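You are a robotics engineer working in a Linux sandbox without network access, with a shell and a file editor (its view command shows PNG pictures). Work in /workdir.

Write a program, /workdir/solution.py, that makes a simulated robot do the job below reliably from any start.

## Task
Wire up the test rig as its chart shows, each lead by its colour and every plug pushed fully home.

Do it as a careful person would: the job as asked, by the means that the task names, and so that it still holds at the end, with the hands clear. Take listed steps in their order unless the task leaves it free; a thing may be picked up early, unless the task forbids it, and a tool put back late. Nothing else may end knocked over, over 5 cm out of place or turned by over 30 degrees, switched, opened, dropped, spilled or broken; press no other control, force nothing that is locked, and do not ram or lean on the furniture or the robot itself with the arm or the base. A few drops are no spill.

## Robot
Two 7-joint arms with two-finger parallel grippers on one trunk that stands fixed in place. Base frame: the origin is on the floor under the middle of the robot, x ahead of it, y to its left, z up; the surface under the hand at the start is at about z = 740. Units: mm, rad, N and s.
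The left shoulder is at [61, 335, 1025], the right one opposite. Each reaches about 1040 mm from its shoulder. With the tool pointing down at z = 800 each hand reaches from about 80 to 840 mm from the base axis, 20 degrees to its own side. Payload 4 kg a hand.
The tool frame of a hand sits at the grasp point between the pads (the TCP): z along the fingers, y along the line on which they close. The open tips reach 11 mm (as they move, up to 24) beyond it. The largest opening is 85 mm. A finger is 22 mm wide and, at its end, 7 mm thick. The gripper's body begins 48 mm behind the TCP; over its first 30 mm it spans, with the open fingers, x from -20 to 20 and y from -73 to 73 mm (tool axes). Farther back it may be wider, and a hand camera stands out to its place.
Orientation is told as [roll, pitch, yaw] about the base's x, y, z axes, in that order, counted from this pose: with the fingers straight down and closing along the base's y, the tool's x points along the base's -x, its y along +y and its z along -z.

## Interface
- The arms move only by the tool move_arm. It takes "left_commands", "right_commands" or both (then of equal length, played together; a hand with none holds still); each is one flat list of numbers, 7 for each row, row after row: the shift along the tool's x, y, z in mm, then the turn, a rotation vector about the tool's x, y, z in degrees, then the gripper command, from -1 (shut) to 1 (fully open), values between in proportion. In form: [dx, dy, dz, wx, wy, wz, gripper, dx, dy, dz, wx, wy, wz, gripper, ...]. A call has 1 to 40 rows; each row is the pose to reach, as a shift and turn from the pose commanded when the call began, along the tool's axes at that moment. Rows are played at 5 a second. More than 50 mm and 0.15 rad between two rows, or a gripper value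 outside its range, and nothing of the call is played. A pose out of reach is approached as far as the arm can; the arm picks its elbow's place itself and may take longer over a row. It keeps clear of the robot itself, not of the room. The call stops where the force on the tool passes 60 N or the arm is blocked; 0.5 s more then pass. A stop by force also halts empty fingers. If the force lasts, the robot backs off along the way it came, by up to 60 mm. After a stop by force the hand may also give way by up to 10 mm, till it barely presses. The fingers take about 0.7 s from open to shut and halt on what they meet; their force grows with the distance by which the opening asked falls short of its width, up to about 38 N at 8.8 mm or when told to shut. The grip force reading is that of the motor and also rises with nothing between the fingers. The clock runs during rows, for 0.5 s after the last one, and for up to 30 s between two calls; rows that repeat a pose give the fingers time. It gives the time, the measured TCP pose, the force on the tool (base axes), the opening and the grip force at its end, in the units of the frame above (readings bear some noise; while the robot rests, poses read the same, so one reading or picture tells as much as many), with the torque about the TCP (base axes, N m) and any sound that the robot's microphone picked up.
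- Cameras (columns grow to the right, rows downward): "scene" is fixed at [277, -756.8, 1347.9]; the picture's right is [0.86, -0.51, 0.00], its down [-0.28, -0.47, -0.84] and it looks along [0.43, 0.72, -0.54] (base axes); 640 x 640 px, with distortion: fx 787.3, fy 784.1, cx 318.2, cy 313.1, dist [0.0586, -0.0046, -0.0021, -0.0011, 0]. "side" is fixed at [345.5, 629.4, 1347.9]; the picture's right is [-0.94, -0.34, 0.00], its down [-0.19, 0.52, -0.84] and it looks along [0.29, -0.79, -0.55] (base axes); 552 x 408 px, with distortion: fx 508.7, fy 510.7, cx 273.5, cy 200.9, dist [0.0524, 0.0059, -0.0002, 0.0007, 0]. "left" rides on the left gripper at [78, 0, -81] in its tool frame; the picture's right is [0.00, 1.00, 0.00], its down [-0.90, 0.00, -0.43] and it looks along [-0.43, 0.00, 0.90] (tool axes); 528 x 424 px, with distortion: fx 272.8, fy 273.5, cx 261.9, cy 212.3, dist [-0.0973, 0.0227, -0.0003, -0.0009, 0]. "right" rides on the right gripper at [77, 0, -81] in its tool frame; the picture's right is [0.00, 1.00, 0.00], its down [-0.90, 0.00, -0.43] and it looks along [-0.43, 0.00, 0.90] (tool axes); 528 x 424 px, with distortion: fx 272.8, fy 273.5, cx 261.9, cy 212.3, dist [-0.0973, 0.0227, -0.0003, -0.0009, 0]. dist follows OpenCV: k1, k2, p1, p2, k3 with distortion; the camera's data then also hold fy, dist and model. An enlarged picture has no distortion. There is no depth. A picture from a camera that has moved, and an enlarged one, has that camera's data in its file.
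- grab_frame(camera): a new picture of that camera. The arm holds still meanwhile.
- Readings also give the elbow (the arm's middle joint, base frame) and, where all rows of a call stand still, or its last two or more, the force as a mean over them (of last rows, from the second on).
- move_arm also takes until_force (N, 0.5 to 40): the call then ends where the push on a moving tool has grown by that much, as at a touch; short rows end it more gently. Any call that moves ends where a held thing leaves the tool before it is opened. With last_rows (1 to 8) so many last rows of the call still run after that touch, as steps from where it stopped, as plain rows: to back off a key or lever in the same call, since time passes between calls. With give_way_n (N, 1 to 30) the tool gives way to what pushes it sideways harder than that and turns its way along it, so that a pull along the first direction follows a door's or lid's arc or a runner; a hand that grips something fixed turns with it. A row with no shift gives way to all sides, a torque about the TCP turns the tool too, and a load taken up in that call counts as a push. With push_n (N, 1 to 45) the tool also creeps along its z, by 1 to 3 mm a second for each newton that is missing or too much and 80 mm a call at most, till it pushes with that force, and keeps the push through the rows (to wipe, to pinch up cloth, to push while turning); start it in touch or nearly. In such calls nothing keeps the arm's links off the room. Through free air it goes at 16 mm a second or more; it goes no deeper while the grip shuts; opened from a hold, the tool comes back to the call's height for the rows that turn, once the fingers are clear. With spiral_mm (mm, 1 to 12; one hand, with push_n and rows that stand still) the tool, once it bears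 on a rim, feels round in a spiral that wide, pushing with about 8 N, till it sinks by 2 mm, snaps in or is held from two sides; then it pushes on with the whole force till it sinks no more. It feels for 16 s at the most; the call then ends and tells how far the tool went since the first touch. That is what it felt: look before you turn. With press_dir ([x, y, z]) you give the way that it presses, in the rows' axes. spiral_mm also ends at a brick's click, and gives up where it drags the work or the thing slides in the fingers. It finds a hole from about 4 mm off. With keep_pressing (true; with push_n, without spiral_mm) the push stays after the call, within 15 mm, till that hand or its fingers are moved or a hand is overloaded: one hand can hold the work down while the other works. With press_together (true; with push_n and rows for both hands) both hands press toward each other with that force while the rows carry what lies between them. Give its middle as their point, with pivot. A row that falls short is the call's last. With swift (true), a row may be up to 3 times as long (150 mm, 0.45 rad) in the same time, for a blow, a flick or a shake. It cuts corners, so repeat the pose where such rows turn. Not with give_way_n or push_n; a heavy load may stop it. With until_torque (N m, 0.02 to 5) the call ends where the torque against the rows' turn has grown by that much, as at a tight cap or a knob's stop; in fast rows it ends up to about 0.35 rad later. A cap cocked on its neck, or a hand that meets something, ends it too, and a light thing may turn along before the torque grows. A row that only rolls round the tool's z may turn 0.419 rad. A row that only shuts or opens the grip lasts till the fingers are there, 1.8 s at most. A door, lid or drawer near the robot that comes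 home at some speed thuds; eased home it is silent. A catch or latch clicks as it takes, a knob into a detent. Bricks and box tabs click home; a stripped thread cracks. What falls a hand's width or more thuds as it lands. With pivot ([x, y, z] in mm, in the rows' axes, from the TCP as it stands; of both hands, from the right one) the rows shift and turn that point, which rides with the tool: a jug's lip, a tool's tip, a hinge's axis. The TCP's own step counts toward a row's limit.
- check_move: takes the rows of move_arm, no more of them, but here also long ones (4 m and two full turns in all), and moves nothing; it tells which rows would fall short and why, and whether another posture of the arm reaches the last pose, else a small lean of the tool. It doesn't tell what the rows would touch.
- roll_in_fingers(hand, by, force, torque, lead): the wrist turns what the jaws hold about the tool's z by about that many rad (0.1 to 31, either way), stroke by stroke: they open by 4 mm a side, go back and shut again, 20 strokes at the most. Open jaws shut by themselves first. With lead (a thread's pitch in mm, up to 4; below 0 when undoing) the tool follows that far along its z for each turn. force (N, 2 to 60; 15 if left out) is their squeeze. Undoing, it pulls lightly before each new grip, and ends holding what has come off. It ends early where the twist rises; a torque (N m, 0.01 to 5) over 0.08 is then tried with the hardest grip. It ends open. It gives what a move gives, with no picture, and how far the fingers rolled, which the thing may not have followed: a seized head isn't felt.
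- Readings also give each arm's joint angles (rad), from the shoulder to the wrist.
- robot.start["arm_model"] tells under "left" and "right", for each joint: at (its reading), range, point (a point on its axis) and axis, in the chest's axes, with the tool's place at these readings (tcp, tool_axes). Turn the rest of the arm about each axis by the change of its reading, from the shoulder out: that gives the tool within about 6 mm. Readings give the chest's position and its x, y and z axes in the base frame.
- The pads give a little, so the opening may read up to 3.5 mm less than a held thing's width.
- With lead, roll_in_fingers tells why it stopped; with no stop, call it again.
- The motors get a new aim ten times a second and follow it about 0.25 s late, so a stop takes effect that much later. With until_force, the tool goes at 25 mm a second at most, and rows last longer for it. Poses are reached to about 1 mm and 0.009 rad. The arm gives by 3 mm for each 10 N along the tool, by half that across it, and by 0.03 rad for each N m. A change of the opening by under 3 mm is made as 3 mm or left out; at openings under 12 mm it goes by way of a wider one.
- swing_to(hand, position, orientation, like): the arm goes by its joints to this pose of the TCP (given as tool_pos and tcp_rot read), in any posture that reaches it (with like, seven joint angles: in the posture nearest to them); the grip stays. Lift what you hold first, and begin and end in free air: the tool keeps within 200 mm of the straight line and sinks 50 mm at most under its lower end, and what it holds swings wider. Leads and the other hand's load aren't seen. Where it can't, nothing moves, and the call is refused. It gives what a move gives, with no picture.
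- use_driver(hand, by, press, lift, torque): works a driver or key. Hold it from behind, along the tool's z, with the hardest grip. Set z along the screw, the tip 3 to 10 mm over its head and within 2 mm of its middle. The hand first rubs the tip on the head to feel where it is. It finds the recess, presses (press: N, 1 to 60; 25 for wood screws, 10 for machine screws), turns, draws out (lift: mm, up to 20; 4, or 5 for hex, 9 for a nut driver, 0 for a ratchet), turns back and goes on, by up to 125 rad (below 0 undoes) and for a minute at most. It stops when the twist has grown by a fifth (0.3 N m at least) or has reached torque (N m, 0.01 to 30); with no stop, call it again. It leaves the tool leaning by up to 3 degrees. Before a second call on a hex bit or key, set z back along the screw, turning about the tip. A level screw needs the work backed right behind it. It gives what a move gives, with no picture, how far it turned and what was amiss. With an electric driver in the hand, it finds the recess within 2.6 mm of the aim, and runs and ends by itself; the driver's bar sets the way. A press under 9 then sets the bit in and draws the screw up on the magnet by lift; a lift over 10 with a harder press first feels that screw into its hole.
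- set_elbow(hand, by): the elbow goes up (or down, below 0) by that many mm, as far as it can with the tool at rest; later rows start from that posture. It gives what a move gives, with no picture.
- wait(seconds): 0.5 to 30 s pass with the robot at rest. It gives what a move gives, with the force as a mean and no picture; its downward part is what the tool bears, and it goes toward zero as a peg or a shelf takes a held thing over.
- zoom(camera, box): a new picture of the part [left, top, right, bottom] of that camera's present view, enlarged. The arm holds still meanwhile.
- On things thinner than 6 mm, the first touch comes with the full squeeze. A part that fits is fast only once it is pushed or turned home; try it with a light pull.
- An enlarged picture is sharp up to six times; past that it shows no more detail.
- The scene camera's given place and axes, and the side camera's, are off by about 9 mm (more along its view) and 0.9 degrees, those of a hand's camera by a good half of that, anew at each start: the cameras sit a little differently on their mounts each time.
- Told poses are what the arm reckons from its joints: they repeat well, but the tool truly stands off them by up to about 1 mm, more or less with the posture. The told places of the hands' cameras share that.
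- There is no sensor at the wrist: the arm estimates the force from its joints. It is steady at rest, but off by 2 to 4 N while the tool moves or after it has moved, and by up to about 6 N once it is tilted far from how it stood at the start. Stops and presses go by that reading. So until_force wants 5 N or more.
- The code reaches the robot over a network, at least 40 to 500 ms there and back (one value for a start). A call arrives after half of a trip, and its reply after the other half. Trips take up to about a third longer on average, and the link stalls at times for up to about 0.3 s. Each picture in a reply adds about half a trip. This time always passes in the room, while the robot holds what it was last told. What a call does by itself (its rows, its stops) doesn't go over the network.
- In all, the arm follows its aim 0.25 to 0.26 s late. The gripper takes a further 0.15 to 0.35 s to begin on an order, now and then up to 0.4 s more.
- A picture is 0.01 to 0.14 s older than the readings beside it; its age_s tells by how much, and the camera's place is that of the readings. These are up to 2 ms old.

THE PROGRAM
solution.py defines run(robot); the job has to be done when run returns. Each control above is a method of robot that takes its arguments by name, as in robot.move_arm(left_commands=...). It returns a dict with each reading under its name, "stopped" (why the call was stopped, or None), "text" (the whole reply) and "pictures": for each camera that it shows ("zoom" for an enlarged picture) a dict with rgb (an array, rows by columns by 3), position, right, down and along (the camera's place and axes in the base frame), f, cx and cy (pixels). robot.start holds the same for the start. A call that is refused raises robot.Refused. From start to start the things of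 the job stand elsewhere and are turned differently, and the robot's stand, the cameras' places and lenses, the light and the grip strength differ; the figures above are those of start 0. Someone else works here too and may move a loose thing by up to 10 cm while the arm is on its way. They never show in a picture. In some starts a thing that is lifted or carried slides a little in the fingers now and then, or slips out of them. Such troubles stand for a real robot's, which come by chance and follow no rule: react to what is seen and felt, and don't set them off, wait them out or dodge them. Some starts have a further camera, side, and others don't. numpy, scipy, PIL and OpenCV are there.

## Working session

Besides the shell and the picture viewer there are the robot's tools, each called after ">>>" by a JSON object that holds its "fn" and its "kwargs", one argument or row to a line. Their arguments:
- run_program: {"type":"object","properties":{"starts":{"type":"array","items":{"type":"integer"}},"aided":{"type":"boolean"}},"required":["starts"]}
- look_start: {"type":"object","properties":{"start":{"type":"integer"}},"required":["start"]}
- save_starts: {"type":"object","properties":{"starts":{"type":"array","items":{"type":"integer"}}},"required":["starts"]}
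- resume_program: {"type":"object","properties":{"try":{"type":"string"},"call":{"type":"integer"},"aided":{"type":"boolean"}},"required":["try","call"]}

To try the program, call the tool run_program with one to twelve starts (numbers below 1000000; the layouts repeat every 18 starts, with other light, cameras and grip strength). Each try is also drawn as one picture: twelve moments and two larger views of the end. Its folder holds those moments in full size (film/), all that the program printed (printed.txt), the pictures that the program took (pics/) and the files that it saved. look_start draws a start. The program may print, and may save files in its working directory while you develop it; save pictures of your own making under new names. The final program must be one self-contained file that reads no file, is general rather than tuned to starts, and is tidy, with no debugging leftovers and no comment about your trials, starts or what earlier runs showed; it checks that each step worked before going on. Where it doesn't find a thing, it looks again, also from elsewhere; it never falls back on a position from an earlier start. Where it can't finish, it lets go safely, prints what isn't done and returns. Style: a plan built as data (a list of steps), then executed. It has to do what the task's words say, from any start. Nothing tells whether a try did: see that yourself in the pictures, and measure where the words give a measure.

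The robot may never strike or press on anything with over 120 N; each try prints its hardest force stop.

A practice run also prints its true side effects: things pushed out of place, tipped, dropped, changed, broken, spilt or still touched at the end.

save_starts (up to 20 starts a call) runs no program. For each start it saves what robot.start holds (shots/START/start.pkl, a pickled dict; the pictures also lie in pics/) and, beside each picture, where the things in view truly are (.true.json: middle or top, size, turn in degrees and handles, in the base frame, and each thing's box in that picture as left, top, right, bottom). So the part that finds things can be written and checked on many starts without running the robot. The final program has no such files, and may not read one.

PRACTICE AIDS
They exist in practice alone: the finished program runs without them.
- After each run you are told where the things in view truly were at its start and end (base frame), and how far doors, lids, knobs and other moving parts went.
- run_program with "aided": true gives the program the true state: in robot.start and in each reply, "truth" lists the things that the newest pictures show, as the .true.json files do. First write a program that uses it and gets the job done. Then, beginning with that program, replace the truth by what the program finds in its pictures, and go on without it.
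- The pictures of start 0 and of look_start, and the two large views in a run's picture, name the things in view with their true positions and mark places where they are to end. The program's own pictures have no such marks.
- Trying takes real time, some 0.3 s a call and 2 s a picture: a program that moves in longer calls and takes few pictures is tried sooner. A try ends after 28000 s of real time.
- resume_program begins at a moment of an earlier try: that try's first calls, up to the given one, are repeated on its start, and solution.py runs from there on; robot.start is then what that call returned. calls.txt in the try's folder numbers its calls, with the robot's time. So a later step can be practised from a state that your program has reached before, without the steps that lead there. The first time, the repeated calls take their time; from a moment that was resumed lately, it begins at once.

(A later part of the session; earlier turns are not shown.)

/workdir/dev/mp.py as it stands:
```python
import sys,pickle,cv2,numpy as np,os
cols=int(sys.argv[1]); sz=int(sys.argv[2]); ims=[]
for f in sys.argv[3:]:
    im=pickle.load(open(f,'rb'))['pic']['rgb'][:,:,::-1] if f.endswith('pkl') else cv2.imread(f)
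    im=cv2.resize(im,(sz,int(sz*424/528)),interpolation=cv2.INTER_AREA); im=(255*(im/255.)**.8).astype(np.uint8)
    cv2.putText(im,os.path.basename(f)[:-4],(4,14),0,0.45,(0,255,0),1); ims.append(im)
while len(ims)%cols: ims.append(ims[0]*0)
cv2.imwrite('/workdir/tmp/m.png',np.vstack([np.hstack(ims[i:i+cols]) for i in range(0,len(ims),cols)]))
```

>>> {"fn": "run_program", "kwargs": {
  "starts": [2013,2014,2015,2016,2017,2018,2019,2020,2021,2022,2023,2024]
}}

```text
start 2013: the program ran to its end; ended at 507 s after 418 calls; force stops 0; side effects: none; picture: runs/045_start2013/film.png
truly, at the start (base frame, mm): blue lead middle [749.0, -351.0, 743.0]; blue plug middle [721.0, -278.0, 745.0], turned 5.0 degrees; blue plug middle [763.0, -274.0, 745.0], turned 5.0 degrees; yellow lead middle [629.0, -308.0, 743.0]; yellow plug middle [639.0, -230.0, 745.0], turned -23.0 degrees; yellow plug middle [678.0, -246.0, 745.0], turned -22.0 degrees; orange lead middle [484.0, -258.0, 743.0]; orange plug middle [480.0, -180.0, 745.0], turned -13.0 degrees; orange plug middle [521.0, -189.0, 745.0], turned -13.0 degrees; green lead middle [750.0, 272.0, 742.0]; green plug middle [724.0, 203.0, 743.0], turned -4.0 degrees; green plug middle [766.0, 200.0, 743.0], turned -4.0 degrees; purple lead middle [586.0, 307.0, 742.0]; purple plug middle [547.0, 244.0, 743.0], turned -16.0 degrees; purple plug middle [588.0, 232.0, 743.0], turned -16.0 degrees
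truly, at the end (base frame, mm): blue lead middle [695.0, -81.0, 880.0]; blue plug middle [693.0, -134.0, 824.0], turned 18.0 degrees; blue plug middle [693.0, -45.0, 793.0], turned 60.0 degrees; yellow lead middle [666.0, -82.0, 880.0]; yellow plug middle [665.0, -134.0, 824.0], turned 16.0 degrees; yellow plug middle [665.0, -45.0, 793.0], turned 57.0 degrees; orange lead middle [638.0, -81.0, 880.0]; orange plug middle [637.0, -134.0, 824.0], turned 1.0 degrees; orange plug middle [637.0, -45.0, 793.0], turned 52.0 degrees; green lead middle [676.0, 91.0, 851.0]; green plug middle [705.0, 122.0, 808.0], turned -91.0 degrees; green plug middle [630.0, 106.0, 778.0], turned -89.0 degrees; purple lead middle [660.0, 57.0, 846.0]; purple plug middle [630.0, 76.0, 778.0], turned -90.0 degrees; purple plug middle [643.0, 9.0, 794.0], turned -91.0 degrees; motor heatsink middle [560.0, 500.0, 749.0], turned -90.0 degrees
blue: motor A to controller A
yellow: motor B to controller B
orange: motor C to controller C
purple: controller RX to receiver CH2
green: receiver CH1 to servo IN
done: all leads are plugged in as the chart shows

start 2014: the program ran to its end; ended at 511 s after 489 calls; force stops 0; side effects: none; picture: runs/045_start2014/film.png
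truly, at the start (base frame, mm): blue lead middle [726.0, -289.0, 743.0]; blue plug middle [676.0, -229.0, 745.0], turned 24.0 degrees; blue plug middle [715.0, -212.0, 745.0], turned 24.0 degrees; yellow lead middle [588.0, -308.0, 743.0]; yellow plug middle [596.0, -230.0, 745.0], turned -22.0 degrees; yellow plug middle [635.0, -245.0, 745.0], turned -21.0 degrees; orange lead middle [552.0, -245.0, 743.0]; orange plug middle [521.0, -177.0, 745.0], turned 17.0 degrees; orange plug middle [561.0, -165.0, 745.0], turned 17.0 degrees; green lead middle [779.0, 229.0, 742.0]; green plug middle [759.0, 158.0, 743.0], turned 1.0 degrees; green plug middle [801.0, 159.0, 743.0], turned 1.0 degrees; purple lead middle [574.0, 367.0, 742.0]; purple plug middle [587.0, 294.0, 743.0], turned 26.0 degrees; purple plug middle [625.0, 312.0, 743.0], turned 26.0 degrees; wiring chart middle [879.0, -100.0, 873.0], turned -86.0 degrees
truly, at the end (base frame, mm): blue lead middle [646.0, -31.0, 880.0]; blue plug middle [643.0, -84.0, 824.0], turned 17.0 degrees; blue plug middle [643.0, 5.0, 794.0], turned 56.0 degrees; yellow lead middle [617.0, -31.0, 880.0]; yellow plug middle [615.0, -84.0, 824.0], turned 16.0 degrees; yellow plug middle [615.0, 5.0, 793.0], turned 59.0 degrees; orange lead middle [579.0, -36.0, 879.0]; orange plug middle [587.0, -84.0, 823.0], turned 14.0 degrees; orange plug middle [587.0, 5.0, 793.0], turned 58.0 degrees; green lead middle [627.0, 140.0, 850.0]; green plug middle [655.0, 172.0, 808.0], turned -91.0 degrees; green plug middle [580.0, 156.0, 778.0], turned -89.0 degrees; purple lead middle [611.0, 106.0, 845.0]; purple plug middle [580.0, 126.0, 778.0], turned -90.0 degrees; purple plug middle [593.0, 59.0, 794.0], turned -90.0 degrees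; motor heatsink middle [510.0, 550.0, 749.0], turned -90.0 degrees
blue: motor A to controller A
yellow: motor B to controller B
orange: motor C to controller C
purple: controller RX to receiver CH2
green: receiver CH1 to servo IN
done: all leads are plugged in as the chart shows

start 2015: the program ran to its end; ended at 438 s after 418 calls; force stops 0; side effects: none; picture: runs/045_start2015/film.png
truly, at the start (base frame, mm): blue lead middle [721.0, -294.0, 743.0]; blue plug middle [694.0, -221.0, 745.0], turned 5.0 degrees; blue plug middle [735.0, -217.0, 745.0], turned 5.0 degrees; yellow lead middle [579.0, -260.0, 743.0]; yellow plug middle [588.0, -182.0, 745.0], turned -22.0 degrees; yellow plug middle [627.0, -198.0, 745.0], turned -22.0 degrees; orange lead middle [417.0, -235.0, 743.0]; orange plug middle [443.0, -161.0, 745.0], turned -35.0 degrees; orange plug middle [478.0, -185.0, 745.0], turned -35.0 degrees; green lead middle [637.0, 304.0, 742.0]; green plug middle [614.0, 234.0, 743.0], turned -1.0 degrees; green plug middle [656.0, 233.0, 743.0], turned -1.0 degrees; purple lead middle [512.0, 327.0, 742.0]; purple plug middle [510.0, 253.0, 743.0], turned 14.0 degrees; purple plug middle [551.0, 264.0, 743.0], turned 14.0 degrees
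truly, at the end (base frame, mm): blue lead middle [645.0, -31.0, 880.0]; blue plug middle [643.0, -84.0, 824.0], turned 15.0 degrees; blue plug middle [643.0, 5.0, 793.0], turned 54.0 degrees; yellow lead middle [617.0, -32.0, 880.0]; yellow plug middle [615.0, -84.0, 823.0], turned 16.0 degrees; yellow plug middle [615.0, 5.0, 794.0], turned 58.0 degrees; orange lead middle [587.0, -32.0, 880.0]; orange plug middle [587.0, -84.0, 824.0], turned 6.0 degrees; orange plug middle [587.0, 5.0, 794.0], turned 54.0 degrees; green lead middle [628.0, 141.0, 850.0]; green plug middle [655.0, 172.0, 808.0], turned -90.0 degrees; green plug middle [580.0, 156.0, 778.0], turned -89.0 degrees; purple lead middle [612.0, 107.0, 845.0]; purple plug middle [580.0, 126.0, 778.0], turned -90.0 degrees; purple plug middle [593.0, 59.0, 794.0], turned -90.0 degrees; motor heatsink middle [510.0, 550.0, 749.0], turned -90.0 degrees
blue: motor A to controller A
yellow: motor B to controller B
orange: motor C to controller C
purple: controller RX to receiver CH2
green: receiver CH1 to servo IN
done: all leads are plugged in as the chart shows

start 2016: the program ran to its end; ended at 467 s after 431 calls; force stops 0; side effects: none; picture: runs/045_start2016/film.png
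truly, at the start (base frame, mm): blue lead middle [808.0, -359.0, 743.0]; blue plug middle [824.0, -283.0, 745.0], turned -27.0 degrees; blue plug middle [862.0, -302.0, 745.0], turned -27.0 degrees; yellow lead middle [668.0, -389.0, 743.0]; yellow plug middle [677.0, -311.0, 745.0], turned -22.0 degrees; yellow plug middle [716.0, -326.0, 745.0], turned -22.0 degrees; orange lead middle [471.0, -233.0, 743.0]; orange plug middle [481.0, -156.0, 745.0], turned -23.0 degrees; orange plug middle [519.0, -172.0, 745.0], turned -23.0 degrees; green lead middle [711.0, 235.0, 742.0]; green plug middle [672.0, 171.0, 743.0], turned -14.0 degrees; green plug middle [713.0, 161.0, 743.0], turned -14.0 degrees; purple lead middle [468.0, 144.0, 742.0]; purple plug middle [488.0, 73.0, 743.0], turned 32.0 degrees; purple plug middle [523.0, 95.0, 743.0], turned 32.0 degrees; wiring chart middle [919.0, 17.0, 873.0], turned -85.0 degrees
truly, at the end (base frame, mm): blue lead middle [694.0, -132.0, 880.0]; blue plug middle [693.0, -184.0, 823.0], turned 16.0 degrees; blue plug middle [693.0, -95.0, 794.0], turned 57.0 degrees; yellow lead middle [665.0, -131.0, 880.0]; yellow plug middle [665.0, -184.0, 824.0], turned 4.0 degrees; yellow plug middle [665.0, -95.0, 794.0], turned 58.0 degrees; orange lead middle [639.0, -132.0, 880.0]; orange plug middle [637.0, -184.0, 824.0], turned 4.0 degrees; orange plug middle [637.0, -95.0, 793.0], turned 53.0 degrees; green lead middle [674.0, 41.0, 852.0]; green plug middle [705.0, 72.0, 808.0], turned -90.0 degrees; green plug middle [630.0, 56.0, 778.0], turned -89.0 degrees; purple lead middle [659.0, 7.0, 847.0]; purple plug middle [630.0, 26.0, 778.0], turned -90.0 degrees; purple plug middle [643.0, -41.0, 794.0], turned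 -90.0 degrees; motor heatsink middle [560.0, 450.0, 749.0], turned -90.0 degrees
blue: motor A to controller A
yellow: motor B to controller B
orange: motor C to controller C
purple: controller RX to receiver CH2
green: receiver CH1 to servo IN
done: all leads are plugged in as the chart shows

start 2017: the program ran to its end; ended at 514 s after 488 calls; force stops 0; side effects: none; picture: runs/045_start2017/film.png
truly, at the start (base frame, mm): blue lead middle [829.0, -321.0, 743.0]; blue plug middle [787.0, -255.0, 745.0], turned 17.0 degrees; blue plug middle [827.0, -243.0, 745.0], turned 17.0 degrees; yellow lead middle [716.0, -294.0, 743.0]; yellow plug middle [689.0, -220.0, 745.0], turned 5.0 degrees; yellow plug middle [731.0, -217.0, 745.0], turned 5.0 degrees; orange lead middle [598.0, -225.0, 743.0]; orange plug middle [572.0, -151.0, 745.0], turned 4.0 degrees; orange plug middle [614.0, -148.0, 745.0], turned 4.0 degrees; green lead middle [720.0, 282.0, 742.0]; green plug middle [723.0, 208.0, 743.0], turned 20.0 degrees; green plug middle [763.0, 222.0, 743.0], turned 20.0 degrees; purple lead middle [526.0, 162.0, 742.0]; purple plug middle [535.0, 89.0, 743.0], turned 23.0 degrees; purple plug middle [574.0, 105.0, 743.0], turned 23.0 degrees; motor heatsink middle [610.0, 500.0, 749.0], turned -90.0 degrees
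truly, at the end (base frame, mm): blue lead middle [745.0, -81.0, 880.0]; blue plug middle [743.0, -134.0, 824.0], turned 19.0 degrees; blue plug middle [743.0, -45.0, 794.0], turned 57.0 degrees; yellow lead middle [716.0, -82.0, 880.0]; yellow plug middle [715.0, -134.0, 824.0], turned 9.0 degrees; yellow plug middle [715.0, -45.0, 793.0], turned 60.0 degrees; orange lead middle [688.0, -82.0, 880.0]; orange plug middle [687.0, -134.0, 824.0], turned 10.0 degrees; orange plug middle [687.0, -45.0, 794.0], turned 58.0 degrees; green lead middle [729.0, 91.0, 850.0]; green plug middle [755.0, 122.0, 808.0], turned -90.0 degrees; green plug middle [680.0, 106.0, 778.0], turned -90.0 degrees; purple lead middle [713.0, 56.0, 844.0]; purple plug middle [680.0, 76.0, 778.0], turned -90.0 degrees; purple plug middle [693.0, 9.0, 794.0], turned -89.0 degrees; motor heatsink middle [610.0, 500.0, 749.0], turned -90.0 degrees
blue: motor A to controller A
yellow: motor B to controller B
orange: motor C to controller C
purple: controller RX to receiver CH2
green: receiver CH1 to servo IN
done: all leads are plugged in as the chart shows

start 2018: the program ran to its end; ended at 543 s after 433 calls; force stops 0; side effects: none; picture: runs/045_start2018/film.png
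truly, at the start (base frame, mm): blue lead middle [874.0, -287.0, 743.0]; blue plug middle [854.0, -211.0, 745.0], turned 0.0 degrees; blue plug middle [896.0, -211.0, 745.0], turned 0.0 degrees; yellow lead middle [650.0, -352.0, 743.0]; yellow plug middle [632.0, -276.0, 745.0], turned -3.0 degrees; yellow plug middle [674.0, -278.0, 745.0], turned -2.0 degrees; orange lead middle [522.0, -208.0, 743.0]; orange plug middle [504.0, -132.0, 745.0], turned -2.0 degrees; orange plug middle [546.0, -133.0, 745.0], turned -2.0 degrees; green lead middle [714.0, 264.0, 742.0]; green plug middle [697.0, 192.0, 743.0], turned 3.0 degrees; green plug middle [739.0, 194.0, 743.0], turned 3.0 degrees; purple lead middle [523.0, 163.0, 742.0]; purple plug middle [464.0, 118.0, 743.0], turned -37.0 degrees; purple plug middle [498.0, 93.0, 743.0], turned -37.0 degrees
truly, at the end (base frame, mm): blue lead middle [696.0, -81.0, 880.0]; blue plug middle [693.0, -133.0, 824.0], turned 28.0 degrees; blue plug middle [693.0, -45.0, 793.0], turned 71.0 degrees; yellow lead middle [665.0, -81.0, 880.0]; yellow plug middle [665.0, -134.0, 824.0], turned 7.0 degrees; yellow plug middle [665.0, -45.0, 793.0], turned 57.0 degrees; orange lead middle [638.0, -81.0, 880.0]; orange plug middle [637.0, -134.0, 824.0], turned 7.0 degrees; orange plug middle [637.0, -45.0, 793.0], turned 55.0 degrees; green lead middle [678.0, 90.0, 850.0]; green plug middle [705.0, 122.0, 808.0], turned -90.0 degrees; green plug middle [630.0, 106.0, 778.0], turned -89.0 degrees; purple lead middle [663.0, 57.0, 844.0]; purple plug middle [630.0, 77.0, 778.0], turned -90.0 degrees; purple plug middle [643.0, 9.0, 794.0], turned -90.0 degrees; motor heatsink middle [560.0, 500.0, 749.0], turned -90.0 degrees
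blue: motor A to controller A
yellow: motor B to controller B
orange: motor C to controller C
purple: controller RX to receiver CH2
green: receiver CH1 to servo IN
done: all leads are plugged in as the chart shows

start 2019: the program ran to its end; ended at 486 s after 454 calls; force stops 0; side effects: none; picture: runs/045_start2019/film.png
truly, at the start (base frame, mm): blue lead middle [786.0, -311.0, 743.0]; blue plug middle [809.0, -236.0, 745.0], turned -33.0 degrees; blue plug middle [844.0, -259.0, 745.0], turned -33.0 degrees; yellow lead middle [690.0, -301.0, 743.0]; yellow plug middle [662.0, -228.0, 745.0], turned 5.0 degrees; yellow plug middle [704.0, -224.0, 745.0], turned 5.0 degrees; orange lead middle [567.0, -316.0, 743.0]; orange plug middle [542.0, -241.0, 745.0], turned 3.0 degrees; orange plug middle [584.0, -239.0, 745.0], turned 3.0 degrees; green lead middle [688.0, 296.0, 742.0]; green plug middle [694.0, 222.0, 743.0], turned 22.0 degrees; green plug middle [733.0, 237.0, 743.0], turned 22.0 degrees; purple lead middle [564.0, 303.0, 742.0]; purple plug middle [548.0, 231.0, 743.0], turned 4.0 degrees; purple plug middle [590.0, 234.0, 743.0], turned 4.0 degrees
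truly, at the end (base frame, mm): blue lead middle [695.0, -82.0, 880.0]; blue plug middle [693.0, -134.0, 823.0], turned 17.0 degrees; blue plug middle [693.0, -45.0, 794.0], turned 55.0 degrees; yellow lead middle [665.0, -81.0, 880.0]; yellow plug middle [665.0, -134.0, 824.0], turned 9.0 degrees; yellow plug middle [665.0, -45.0, 793.0], turned 59.0 degrees; orange lead middle [638.0, -81.0, 880.0]; orange plug middle [637.0, -133.0, 824.0], turned 8.0 degrees; orange plug middle [637.0, -45.0, 793.0], turned 60.0 degrees; green lead middle [679.0, 92.0, 850.0]; green plug middle [705.0, 122.0, 808.0], turned -90.0 degrees; green plug middle [630.0, 106.0, 778.0], turned -90.0 degrees; purple lead middle [662.0, 57.0, 845.0]; purple plug middle [630.0, 76.0, 778.0], turned -90.0 degrees; purple plug middle [643.0, 9.0, 794.0], turned -90.0 degrees; car wheel middle [740.0, 471.0, 774.0], turned -90.0 degrees
blue: motor A to controller A
yellow: motor B to controller B
orange: motor C to controller C
purple: controller RX to receiver CH2
green: receiver CH1 to servo IN
setback: a yellow plug has slipped from the fingers
setback: a green plug has slipped from the fingers
done: all leads are plugged in as the chart shows

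start 2020: the program ran to its end; ended at 607 s after 461 calls; force stops 0; side effects: none; picture: runs/045_start2020/film.png
truly, at the start (base frame, mm): blue lead middle [796.0, -353.0, 743.0]; blue plug middle [761.0, -284.0, 745.0], turned 11.0 degrees; blue plug middle [802.0, -275.0, 745.0], turned 12.0 degrees; yellow lead middle [662.0, -299.0, 743.0]; yellow plug middle [643.0, -223.0, 745.0], turned -1.0 degrees; yellow plug middle [685.0, -224.0, 745.0], turned -1.0 degrees; orange lead middle [481.0, -280.0, 743.0]; orange plug middle [511.0, -207.0, 745.0], turned -38.0 degrees; orange plug middle [544.0, -233.0, 745.0], turned -38.0 degrees; green lead middle [713.0, 288.0, 742.0]; green plug middle [696.0, 216.0, 743.0], turned 3.0 degrees; green plug middle [737.0, 219.0, 743.0], turned 3.0 degrees; purple lead middle [523.0, 283.0, 742.0]; purple plug middle [521.0, 209.0, 743.0], turned 15.0 degrees; purple plug middle [562.0, 220.0, 743.0], turned 15.0 degrees
truly, at the end (base frame, mm): blue lead middle [694.0, -81.0, 880.0]; blue plug middle [693.0, -134.0, 824.0], turned 17.0 degrees; blue plug middle [693.0, -45.0, 793.0], turned 55.0 degrees; yellow lead middle [667.0, -82.0, 880.0]; yellow plug middle [665.0, -134.0, 824.0], turned 15.0 degrees; yellow plug middle [665.0, -45.0, 794.0], turned 53.0 degrees; orange lead middle [639.0, -82.0, 880.0]; orange plug middle [637.0, -134.0, 824.0], turned 4.0 degrees; orange plug middle [637.0, -45.0, 793.0], turned 54.0 degrees; green lead middle [676.0, 91.0, 852.0]; green plug middle [705.0, 123.0, 808.0], turned -90.0 degrees; green plug middle [630.0, 106.0, 778.0], turned -88.0 degrees; purple lead middle [660.0, 57.0, 846.0]; purple plug middle [630.0, 76.0, 778.0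], turned -89.0 degrees; purple plug middle [643.0, 10.0, 794.0], turned -89.0 degrees; motor heatsink middle [560.0, 500.0, 749.0], turned -90.0 degrees
blue: motor A to controller A
yellow: motor B to controller B
orange: motor C to controller C
purple: controller RX to receiver CH2
green: receiver CH1 to servo IN
done: all leads are plugged in as the chart shows

start 2021: the program ran to its end; ended at 817 s after 629 calls; force stops 0; side effects: none; picture: runs/045_start2021/film.png
truly, at the start (base frame, mm): blue lead middle [850.0, -382.0, 743.0]; blue plug middle [794.0, -328.0, 745.0], turned 31.0 degrees; blue plug middle [830.0, -306.0, 745.0], turned 31.0 degrees; yellow lead middle [506.0, -247.0, 743.0]; yellow plug middle [531.0, -173.0, 745.0], turned -34.0 degrees; yellow plug middle [566.0, -196.0, 745.0], turned -33.0 degrees; orange lead middle [439.0, -256.0, 743.0]; orange plug middle [435.0, -178.0, 745.0], turned -13.0 degrees; orange plug middle [476.0, -187.0, 745.0], turned -13.0 degrees; green lead middle [655.0, 231.0, 743.0]; green plug middle [674.0, 166.0, 743.0], turned 37.0 degrees; green plug middle [704.0, 172.0, 743.0], turned 28.0 degrees; purple lead middle [613.0, 205.0, 743.0]; purple plug middle [591.0, 135.0, 743.0], turned -1.0 degrees; purple plug middle [630.0, 133.0, 744.0], turned -4.0 degrees; motor heatsink middle [560.0, 450.0, 749.0], turned -90.0 degrees
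truly, at the end (base frame, mm): blue lead middle [693.0, -131.0, 880.0]; blue plug middle [693.0, -184.0, 824.0], turned 15.0 degrees; blue plug middle [693.0, -95.0, 793.0], turned 57.0 degrees; yellow lead middle [668.0, -131.0, 880.0]; yellow plug middle [665.0, -183.0, 824.0], turned 13.0 degrees; yellow plug middle [665.0, -95.0, 793.0], turned 54.0 degrees; orange lead middle [639.0, -131.0, 880.0]; orange plug middle [637.0, -184.0, 824.0], turned 2.0 degrees; orange plug middle [637.0, -95.0, 793.0], turned 53.0 degrees; green lead middle [516.0, -35.0, 746.0]; green plug middle [485.0, -86.0, 743.0], turned 135.0 degrees; green plug middle [490.0, -107.0, 745.0], turned 166.0 degrees; purple lead middle [649.0, 7.0, 851.0]; purple plug middle [630.0, 26.0, 778.0], turned -89.0 degrees; purple plug middle [643.0, -41.0, 794.0], turned -90.0 degrees; motor heatsink middle [560.0, 450.0, 749.0], turned -90.0 degrees
blue: motor A to controller A
yellow: motor B to controller B
orange: motor C to controller C
purple: controller RX to receiver CH2
green: receiver CH1 to servo IN
setback: the fingers did not get the green plug
setback: the hands would touch
setback: the hands would touch
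setback: no green plug hangs in sight
setback: no green plug hangs in sight
setback: no green plug hangs in sight
setback: no green plug hangs in sight
setback: no green plug hangs in sight
setback: no green plug hangs in sight
setback: no green plug hangs in sight
setback: no green plug hangs in sight
setback: no green plug hangs in sight
not done: green lead at servo IN, green lead at receiver CH1

start 2022: the program ran to its end; ended at 504 s after 450 calls; force stops 0; side effects: none; picture: runs/045_start2022/film.png
truly, at the start (base frame, mm): blue lead middle [769.0, -263.0, 743.0]; blue plug middle [757.0, -186.0, 745.0], turned -6.0 degrees; blue plug middle [799.0, -191.0, 745.0], turned -6.0 degrees; yellow lead middle [628.0, -254.0, 743.0]; yellow plug middle [640.0, -177.0, 745.0], turned -24.0 degrees; yellow plug middle [679.0, -194.0, 745.0], turned -24.0 degrees; orange lead middle [564.0, -244.0, 743.0]; orange plug middle [559.0, -166.0, 745.0], turned -12.0 degrees; orange plug middle [601.0, -174.0, 745.0], turned -12.0 degrees; green lead middle [696.0, 313.0, 742.0]; green plug middle [691.0, 239.0, 743.0], turned 13.0 degrees; green plug middle [732.0, 248.0, 743.0], turned 13.0 degrees; purple lead middle [527.0, 261.0, 742.0]; purple plug middle [514.0, 188.0, 743.0], turned 6.0 degrees; purple plug middle [556.0, 193.0, 743.0], turned 6.0 degrees; motor heatsink middle [560.0, 550.0, 749.0], turned -90.0 degrees
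truly, at the end (base frame, mm): blue lead middle [695.0, -31.0, 880.0]; blue plug middle [693.0, -84.0, 824.0], turned 17.0 degrees; blue plug middle [693.0, 5.0, 794.0], turned 59.0 degrees; yellow lead middle [666.0, -31.0, 880.0]; yellow plug middle [665.0, -84.0, 824.0], turned 8.0 degrees; yellow plug middle [665.0, 5.0, 794.0], turned 59.0 degrees; orange lead middle [638.0, -31.0, 880.0]; orange plug middle [637.0, -84.0, 823.0], turned 16.0 degrees; orange plug middle [637.0, 5.0, 794.0], turned 58.0 degrees; green lead middle [677.0, 141.0, 851.0]; green plug middle [705.0, 172.0, 808.0], turned -91.0 degrees; green plug middle [630.0, 156.0, 778.0], turned -90.0 degrees; purple lead middle [661.0, 106.0, 845.0]; purple plug middle [630.0, 126.0, 778.0], turned -90.0 degrees; purple plug middle [643.0, 59.0, 794.0], turned -90.0 degrees; motor heatsink middle [560.0, 550.0, 749.0], turned -90.0 degrees
blue: motor A to controller A
yellow: motor B to controller B
orange: motor C to controller C
purple: controller RX to receiver CH2
green: receiver CH1 to servo IN
setback: a blue plug has slipped from the fingers
done: all leads are plugged in as the chart shows

start 2023: the program ran to its end; ended at 623 s after 466 calls; force stops 0; side effects: none; picture: runs/045_start2023/film.png
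truly, at the start (base frame, mm): blue lead middle [752.0, -362.0, 743.0]; blue plug middle [753.0, -284.0, 745.0], turned -16.0 degrees; blue plug middle [793.0, -295.0, 745.0], turned -16.0 degrees; yellow lead middle [492.0, -306.0, 743.0]; yellow plug middle [471.0, -231.0, 745.0], turned 0.0 degrees; yellow plug middle [513.0, -231.0, 745.0], turned 1.0 degrees; orange lead middle [492.0, -378.0, 745.0]; orange plug middle [452.0, -310.0, 745.0], turned 16.0 degrees; orange plug middle [494.0, -300.0, 745.0], turned 13.0 degrees; green lead middle [639.0, 254.0, 742.0]; green plug middle [635.0, 180.0, 743.0], turned 14.0 degrees; green plug middle [675.0, 190.0, 743.0], turned 14.0 degrees; purple lead middle [410.0, 143.0, 742.0]; purple plug middle [429.0, 71.0, 743.0], turned 31.0 degrees; purple plug middle [465.0, 93.0, 743.0], turned 31.0 degrees; motor heatsink middle [510.0, 450.0, 749.0], turned -90.0 degrees
truly, at the end (base frame, mm): blue lead middle [645.0, -131.0, 880.0]; blue plug middle [643.0, -183.0, 824.0], turned 17.0 degrees; blue plug middle [643.0, -95.0, 794.0], turned 57.0 degrees; yellow lead middle [619.0, -131.0, 880.0]; yellow plug middle [615.0, -184.0, 824.0], turned 13.0 degrees; yellow plug middle [615.0, -95.0, 793.0], turned 54.0 degrees; orange lead middle [588.0, -132.0, 880.0]; orange plug middle [587.0, -184.0, 824.0], turned 11.0 degrees; orange plug middle [587.0, -95.0, 794.0], turned 57.0 degrees; green lead middle [628.0, 41.0, 850.0]; green plug middle [655.0, 73.0, 808.0], turned -90.0 degrees; green plug middle [580.0, 56.0, 778.0], turned -89.0 degrees; purple lead middle [612.0, 7.0, 844.0]; purple plug middle [580.0, 26.0, 778.0], turned -89.0 degrees; purple plug middle [593.0, -41.0, 794.0], turned -90.0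 degrees; motor heatsink middle [510.0, 450.0, 749.0], turned -90.0 degrees
blue: motor A to controller A
yellow: motor B to controller B
orange: motor C to controller C
purple: controller RX to receiver CH2
green: receiver CH1 to servo IN
setback: the orange lead is in the way of the yellow one
done: all leads are plugged in as the chart shows

start 2024: the program ran to its end; ended at 468 s after 445 calls; force stops 0; side effects: none; picture: runs/045_start2024/film.png
truly, at the start (base frame, mm): blue lead middle [774.0, -252.0, 743.0]; blue plug middle [776.0, -174.0, 745.0], turned -17.0 degrees; blue plug middle [816.0, -187.0, 745.0], turned -17.0 degrees; yellow lead middle [585.0, -266.0, 743.0]; yellow plug middle [567.0, -190.0, 745.0], turned -2.0 degrees; yellow plug middle [609.0, -191.0, 745.0], turned -2.0 degrees; orange lead middle [432.0, -184.0, 743.0]; orange plug middle [430.0, -106.0, 745.0], turned -14.0 degrees; orange plug middle [471.0, -116.0, 745.0], turned -14.0 degrees; green lead middle [653.0, 336.0, 742.0]; green plug middle [632.0, 265.0, 743.0], turned 0.0 degrees; green plug middle [674.0, 265.0, 743.0], turned 0.0 degrees; purple lead middle [464.0, 288.0, 742.0]; purple plug middle [429.0, 222.0, 743.0], turned -12.0 degrees; purple plug middle [470.0, 214.0, 743.0], turned -12.0 degrees
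truly, at the end (base frame, mm): blue lead middle [644.0, -31.0, 880.0]; blue plug middle [643.0, -84.0, 823.0], turned 16.0 degrees; blue plug middle [643.0, 5.0, 794.0], turned 59.0 degrees; yellow lead middle [616.0, -32.0, 880.0]; yellow plug middle [615.0, -84.0, 824.0], turned 8.0 degrees; yellow plug middle [615.0, 5.0, 794.0], turned 59.0 degrees; orange lead middle [589.0, -31.0, 880.0]; orange plug middle [587.0, -84.0, 824.0], turned 1.0 degrees; orange plug middle [587.0, 5.0, 794.0], turned 54.0 degrees; green lead middle [627.0, 141.0, 850.0]; green plug middle [655.0, 173.0, 808.0], turned -91.0 degrees; green plug middle [580.0, 156.0, 778.0], turned -88.0 degrees; purple lead middle [612.0, 107.0, 845.0]; purple plug middle [580.0, 126.0, 778.0], turned -91.0 degrees; purple plug middle [593.0, 59.0, 794.0], turned -89.0 degrees; motor heatsink middle [510.0, 550.0, 749.0], turned -90.0 degrees
blue: motor A to controller A
yellow: motor B to controller B
orange: motor C to controller C
purple: controller RX to receiver CH2
green: receiver CH1 to servo IN
done: all leads are plugged in as the chart shows
```

View /workdir/runs/045_start2021/film.png

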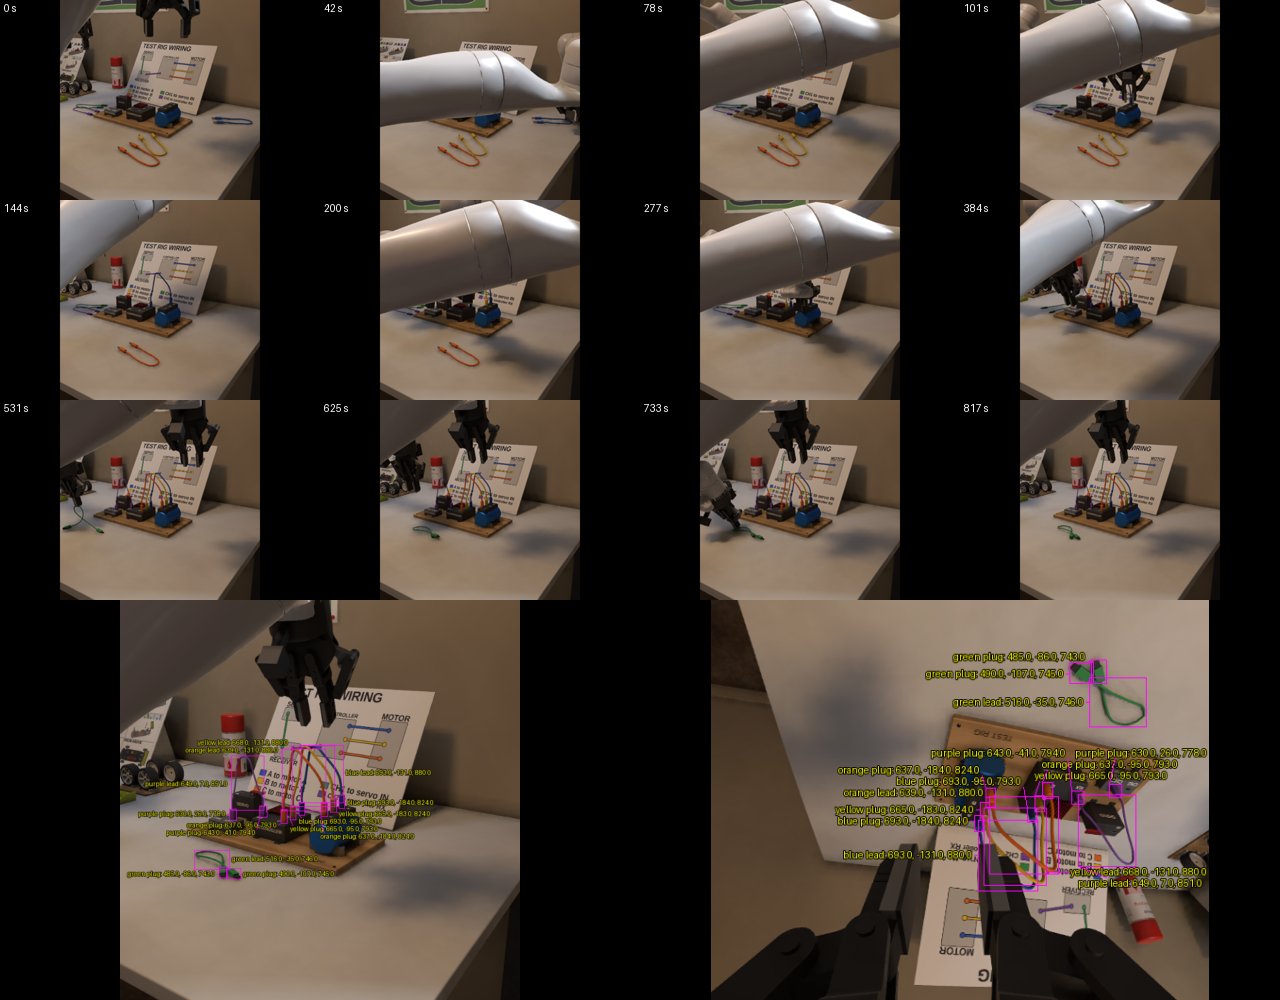

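```bash
cd /workdir; ls runs/045_start2021 runs/045_start2021/pics | head -30; ls runs/045_start2021/pics | wc -l; ls runs/045_start2021/pics | grep png | tail -90 | tr '\n' ' '; sed -n 355,420p runs/045_start2021/calls.txt | cut -c1-170
```

```text
runs/045_start2021:
calls.txt
film
film.png
pics
printed.txt
solution.py

runs/045_start2021/pics:
000_left.json
000_left.png
000_right.json
000_right.png
000_scene.json
000_scene.png
000_side.json
000_side.png
006_left.json
006_left.png
007_right.json
007_right.png
010_zoom.json
010_zoom.png
011_zoom.json
011_zoom.png
013_zoom.json
013_zoom.png
014_zoom.json
014_zoom.png
017_zoom.json
284
249_zoom.png 254_zoom.png 255_zoom.png 256_zoom.png 257_zoom.png 260_zoom.png 263_zoom.png 264_zoom.png 285_zoom.png 286_zoom.png 308_zoom.png 311_zoom.png 325_zoom.png 328_zoom.png 338_zoom.png 341_zoom.png 347_zoom.png 348_zoom.png 349_zoom.png 350_zoom.png 352_zoom.png 355_zoom.png 356_zoom.png 372_zoom.png 373_zoom.png 389_zoom.png 392_zoom.png 406_zoom.png 409_zoom.png 415_zoom.png 424_zoom.png 427_zoom.png 436_left.png 437_right.png 446_zoom.png 450_zoom.png 460_zoom.png 464_zoom.png 470_zoom.png 488_left.png 489_right.png 498_zoom.png 502_zoom.png 512_zoom.png 515_zoom.png 523_zoom.png 525_zoom.png 527_zoom.png 530_zoom.png 532_zoom.png 535_zoom.png 538_zoom.png 540_zoom.png 542_zoom.png 546_left.png 547_right.png 556_zoom.png 559_zoom.png 568_zoom.png 571_zoom.png 580_zoom.png 582_zoom.png 584_zoom.png 588_zoom.png 590_zoom.png 592_zoom.png 595_zoom.png 597_zoom.png 599_zoom.png 604_left.png 605_right.png 613_zoom.png 616_zoom.png 634_zoom.png 637_zoom.png 645_zoom.png 647_zoom.png 649_zoom.png 654_zoom.png 656_zoom.png 658_zoom.png 661_zoom.png 663_zoom.png 665_zoom.png 669_left.png 670_right.png 678_zoom.png 679_zoom.png 680_zoom.png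 681_zoom.png 355 419.6 s move_arm
356 421.7 s move_arm
357 422.8 s move_arm
358 423.8 s move_arm
359 426.1 s move_arm
360 428.7 s move_arm
361 430.7 s move_arm
362 434.2 s move_arm
363 435.2 s move_arm
364 435.4 s zoom
365 437.1 s check_move
366 439.0 s move_arm
367 439.1 s zoom
368 440.1 s check_move
369 440.2 s check_move
370 440.4 s check_move
371 440.5 s check_move
372 441.6 s move_arm
373 441.7 s zoom
374 442.6 s check_move
375 442.8 s check_move
376 442.9 s check_move
377 443.1 s check_move
378 443.2 s check_move
379 443.4 s check_move
380 446.6 s move_arm
381 447.9 s move_arm
382 448.1 s zoom
383 449.0 s check_move
384 450.1 s move_arm
385 450.2 s zoom
386 451.1 s check_move
387 452.9 s move_arm
388 454.6 s move_arm
389 456.4 s move_arm
390 457.7 s move_arm
391 458.5 s move_arm
392 461.8 s move_arm
393 462.0 s grab_frame
394 462.2 s grab_frame
395 462.7 s check_move
396 465.2 s move_arm
397 469.4 s move_arm
398 472.7 s move_arm
399 474.5 s move_arm
400 475.8 s move_arm
401 478.2 s move_arm
402 478.4 s zoom
403 478.7 s check_move
404 480.0 s set_elbow
405 482.9 s move_arm
406 483.1 s zoom
407 484.4 s move_arm
408 487.1 s move_arm
409 488.1 s move_arm
410 490.0 s move_arm
411 492.6 s move_arm
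412 494.0 s set_elbow
413 495.6 s move_arm
414 498.7 s move_arm
415 499.7 s move_arm
416 499.9 s zoom
417 501.9 s check_move
418 504.4 s move_arm
419 504.5 s zoom
420 505.4 s check_move
```

```bash
cd /workdir; P=runs/045_start2021/pics; ls $P | grep png | grep -n "" | sed -n '72,142p' | tr '\n' ' '; python3 dev/mp.py 6 300 $(for n in 308 311 325 328 338 341 347 389 392 406 409 415 424 427 446 450 460 464 470 498 502 512 515 523; do echo $P/${n}_zoom.png; done)
```

```text
72:350_zoom.png 73:352_zoom.png 74:355_zoom.png 75:356_zoom.png 76:372_zoom.png 77:373_zoom.png 78:389_zoom.png 79:392_zoom.png 80:406_zoom.png 81:409_zoom.png 82:415_zoom.png 83:424_zoom.png 84:427_zoom.png 85:436_left.png 86:437_right.png 87:446_zoom.png 88:450_zoom.png 89:460_zoom.png 90:464_zoom.png 91:470_zoom.png 92:488_left.png 93:489_right.png 94:498_zoom.png 95:502_zoom.png 96:512_zoom.png 97:515_zoom.png 98:523_zoom.png 99:525_zoom.png 100:527_zoom.png 101:530_zoom.png 102:532_zoom.png 103:535_zoom.png 104:538_zoom.png 105:540_zoom.png 106:542_zoom.png 107:546_left.png 108:547_right.png 109:556_zoom.png 110:559_zoom.png 111:568_zoom.png 112:571_zoom.png 113:580_zoom.png 114:582_zoom.png 115:584_zoom.png 116:588_zoom.png 117:590_zoom.png 118:592_zoom.png 119:595_zoom.png 120:597_zoom.png 121:599_zoom.png 122:604_left.png 123:605_right.png 124:613_zoom.png 125:616_zoom.png 126:634_zoom.png 127:637_zoom.png 128:645_zoom.png 129:647_zoom.png 130:649_zoom.png 131:654_zoom.png 132:656_zoom.png 133:658_zoom.png 134:661_zoom.png 135:663_zoom.png 136:665_zoom.png 137:669_left.png 138:670_right.png 139:678_zoom.png 140:679_zoom.png 141:680_zoom.png 142:681_zoom.png 
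```

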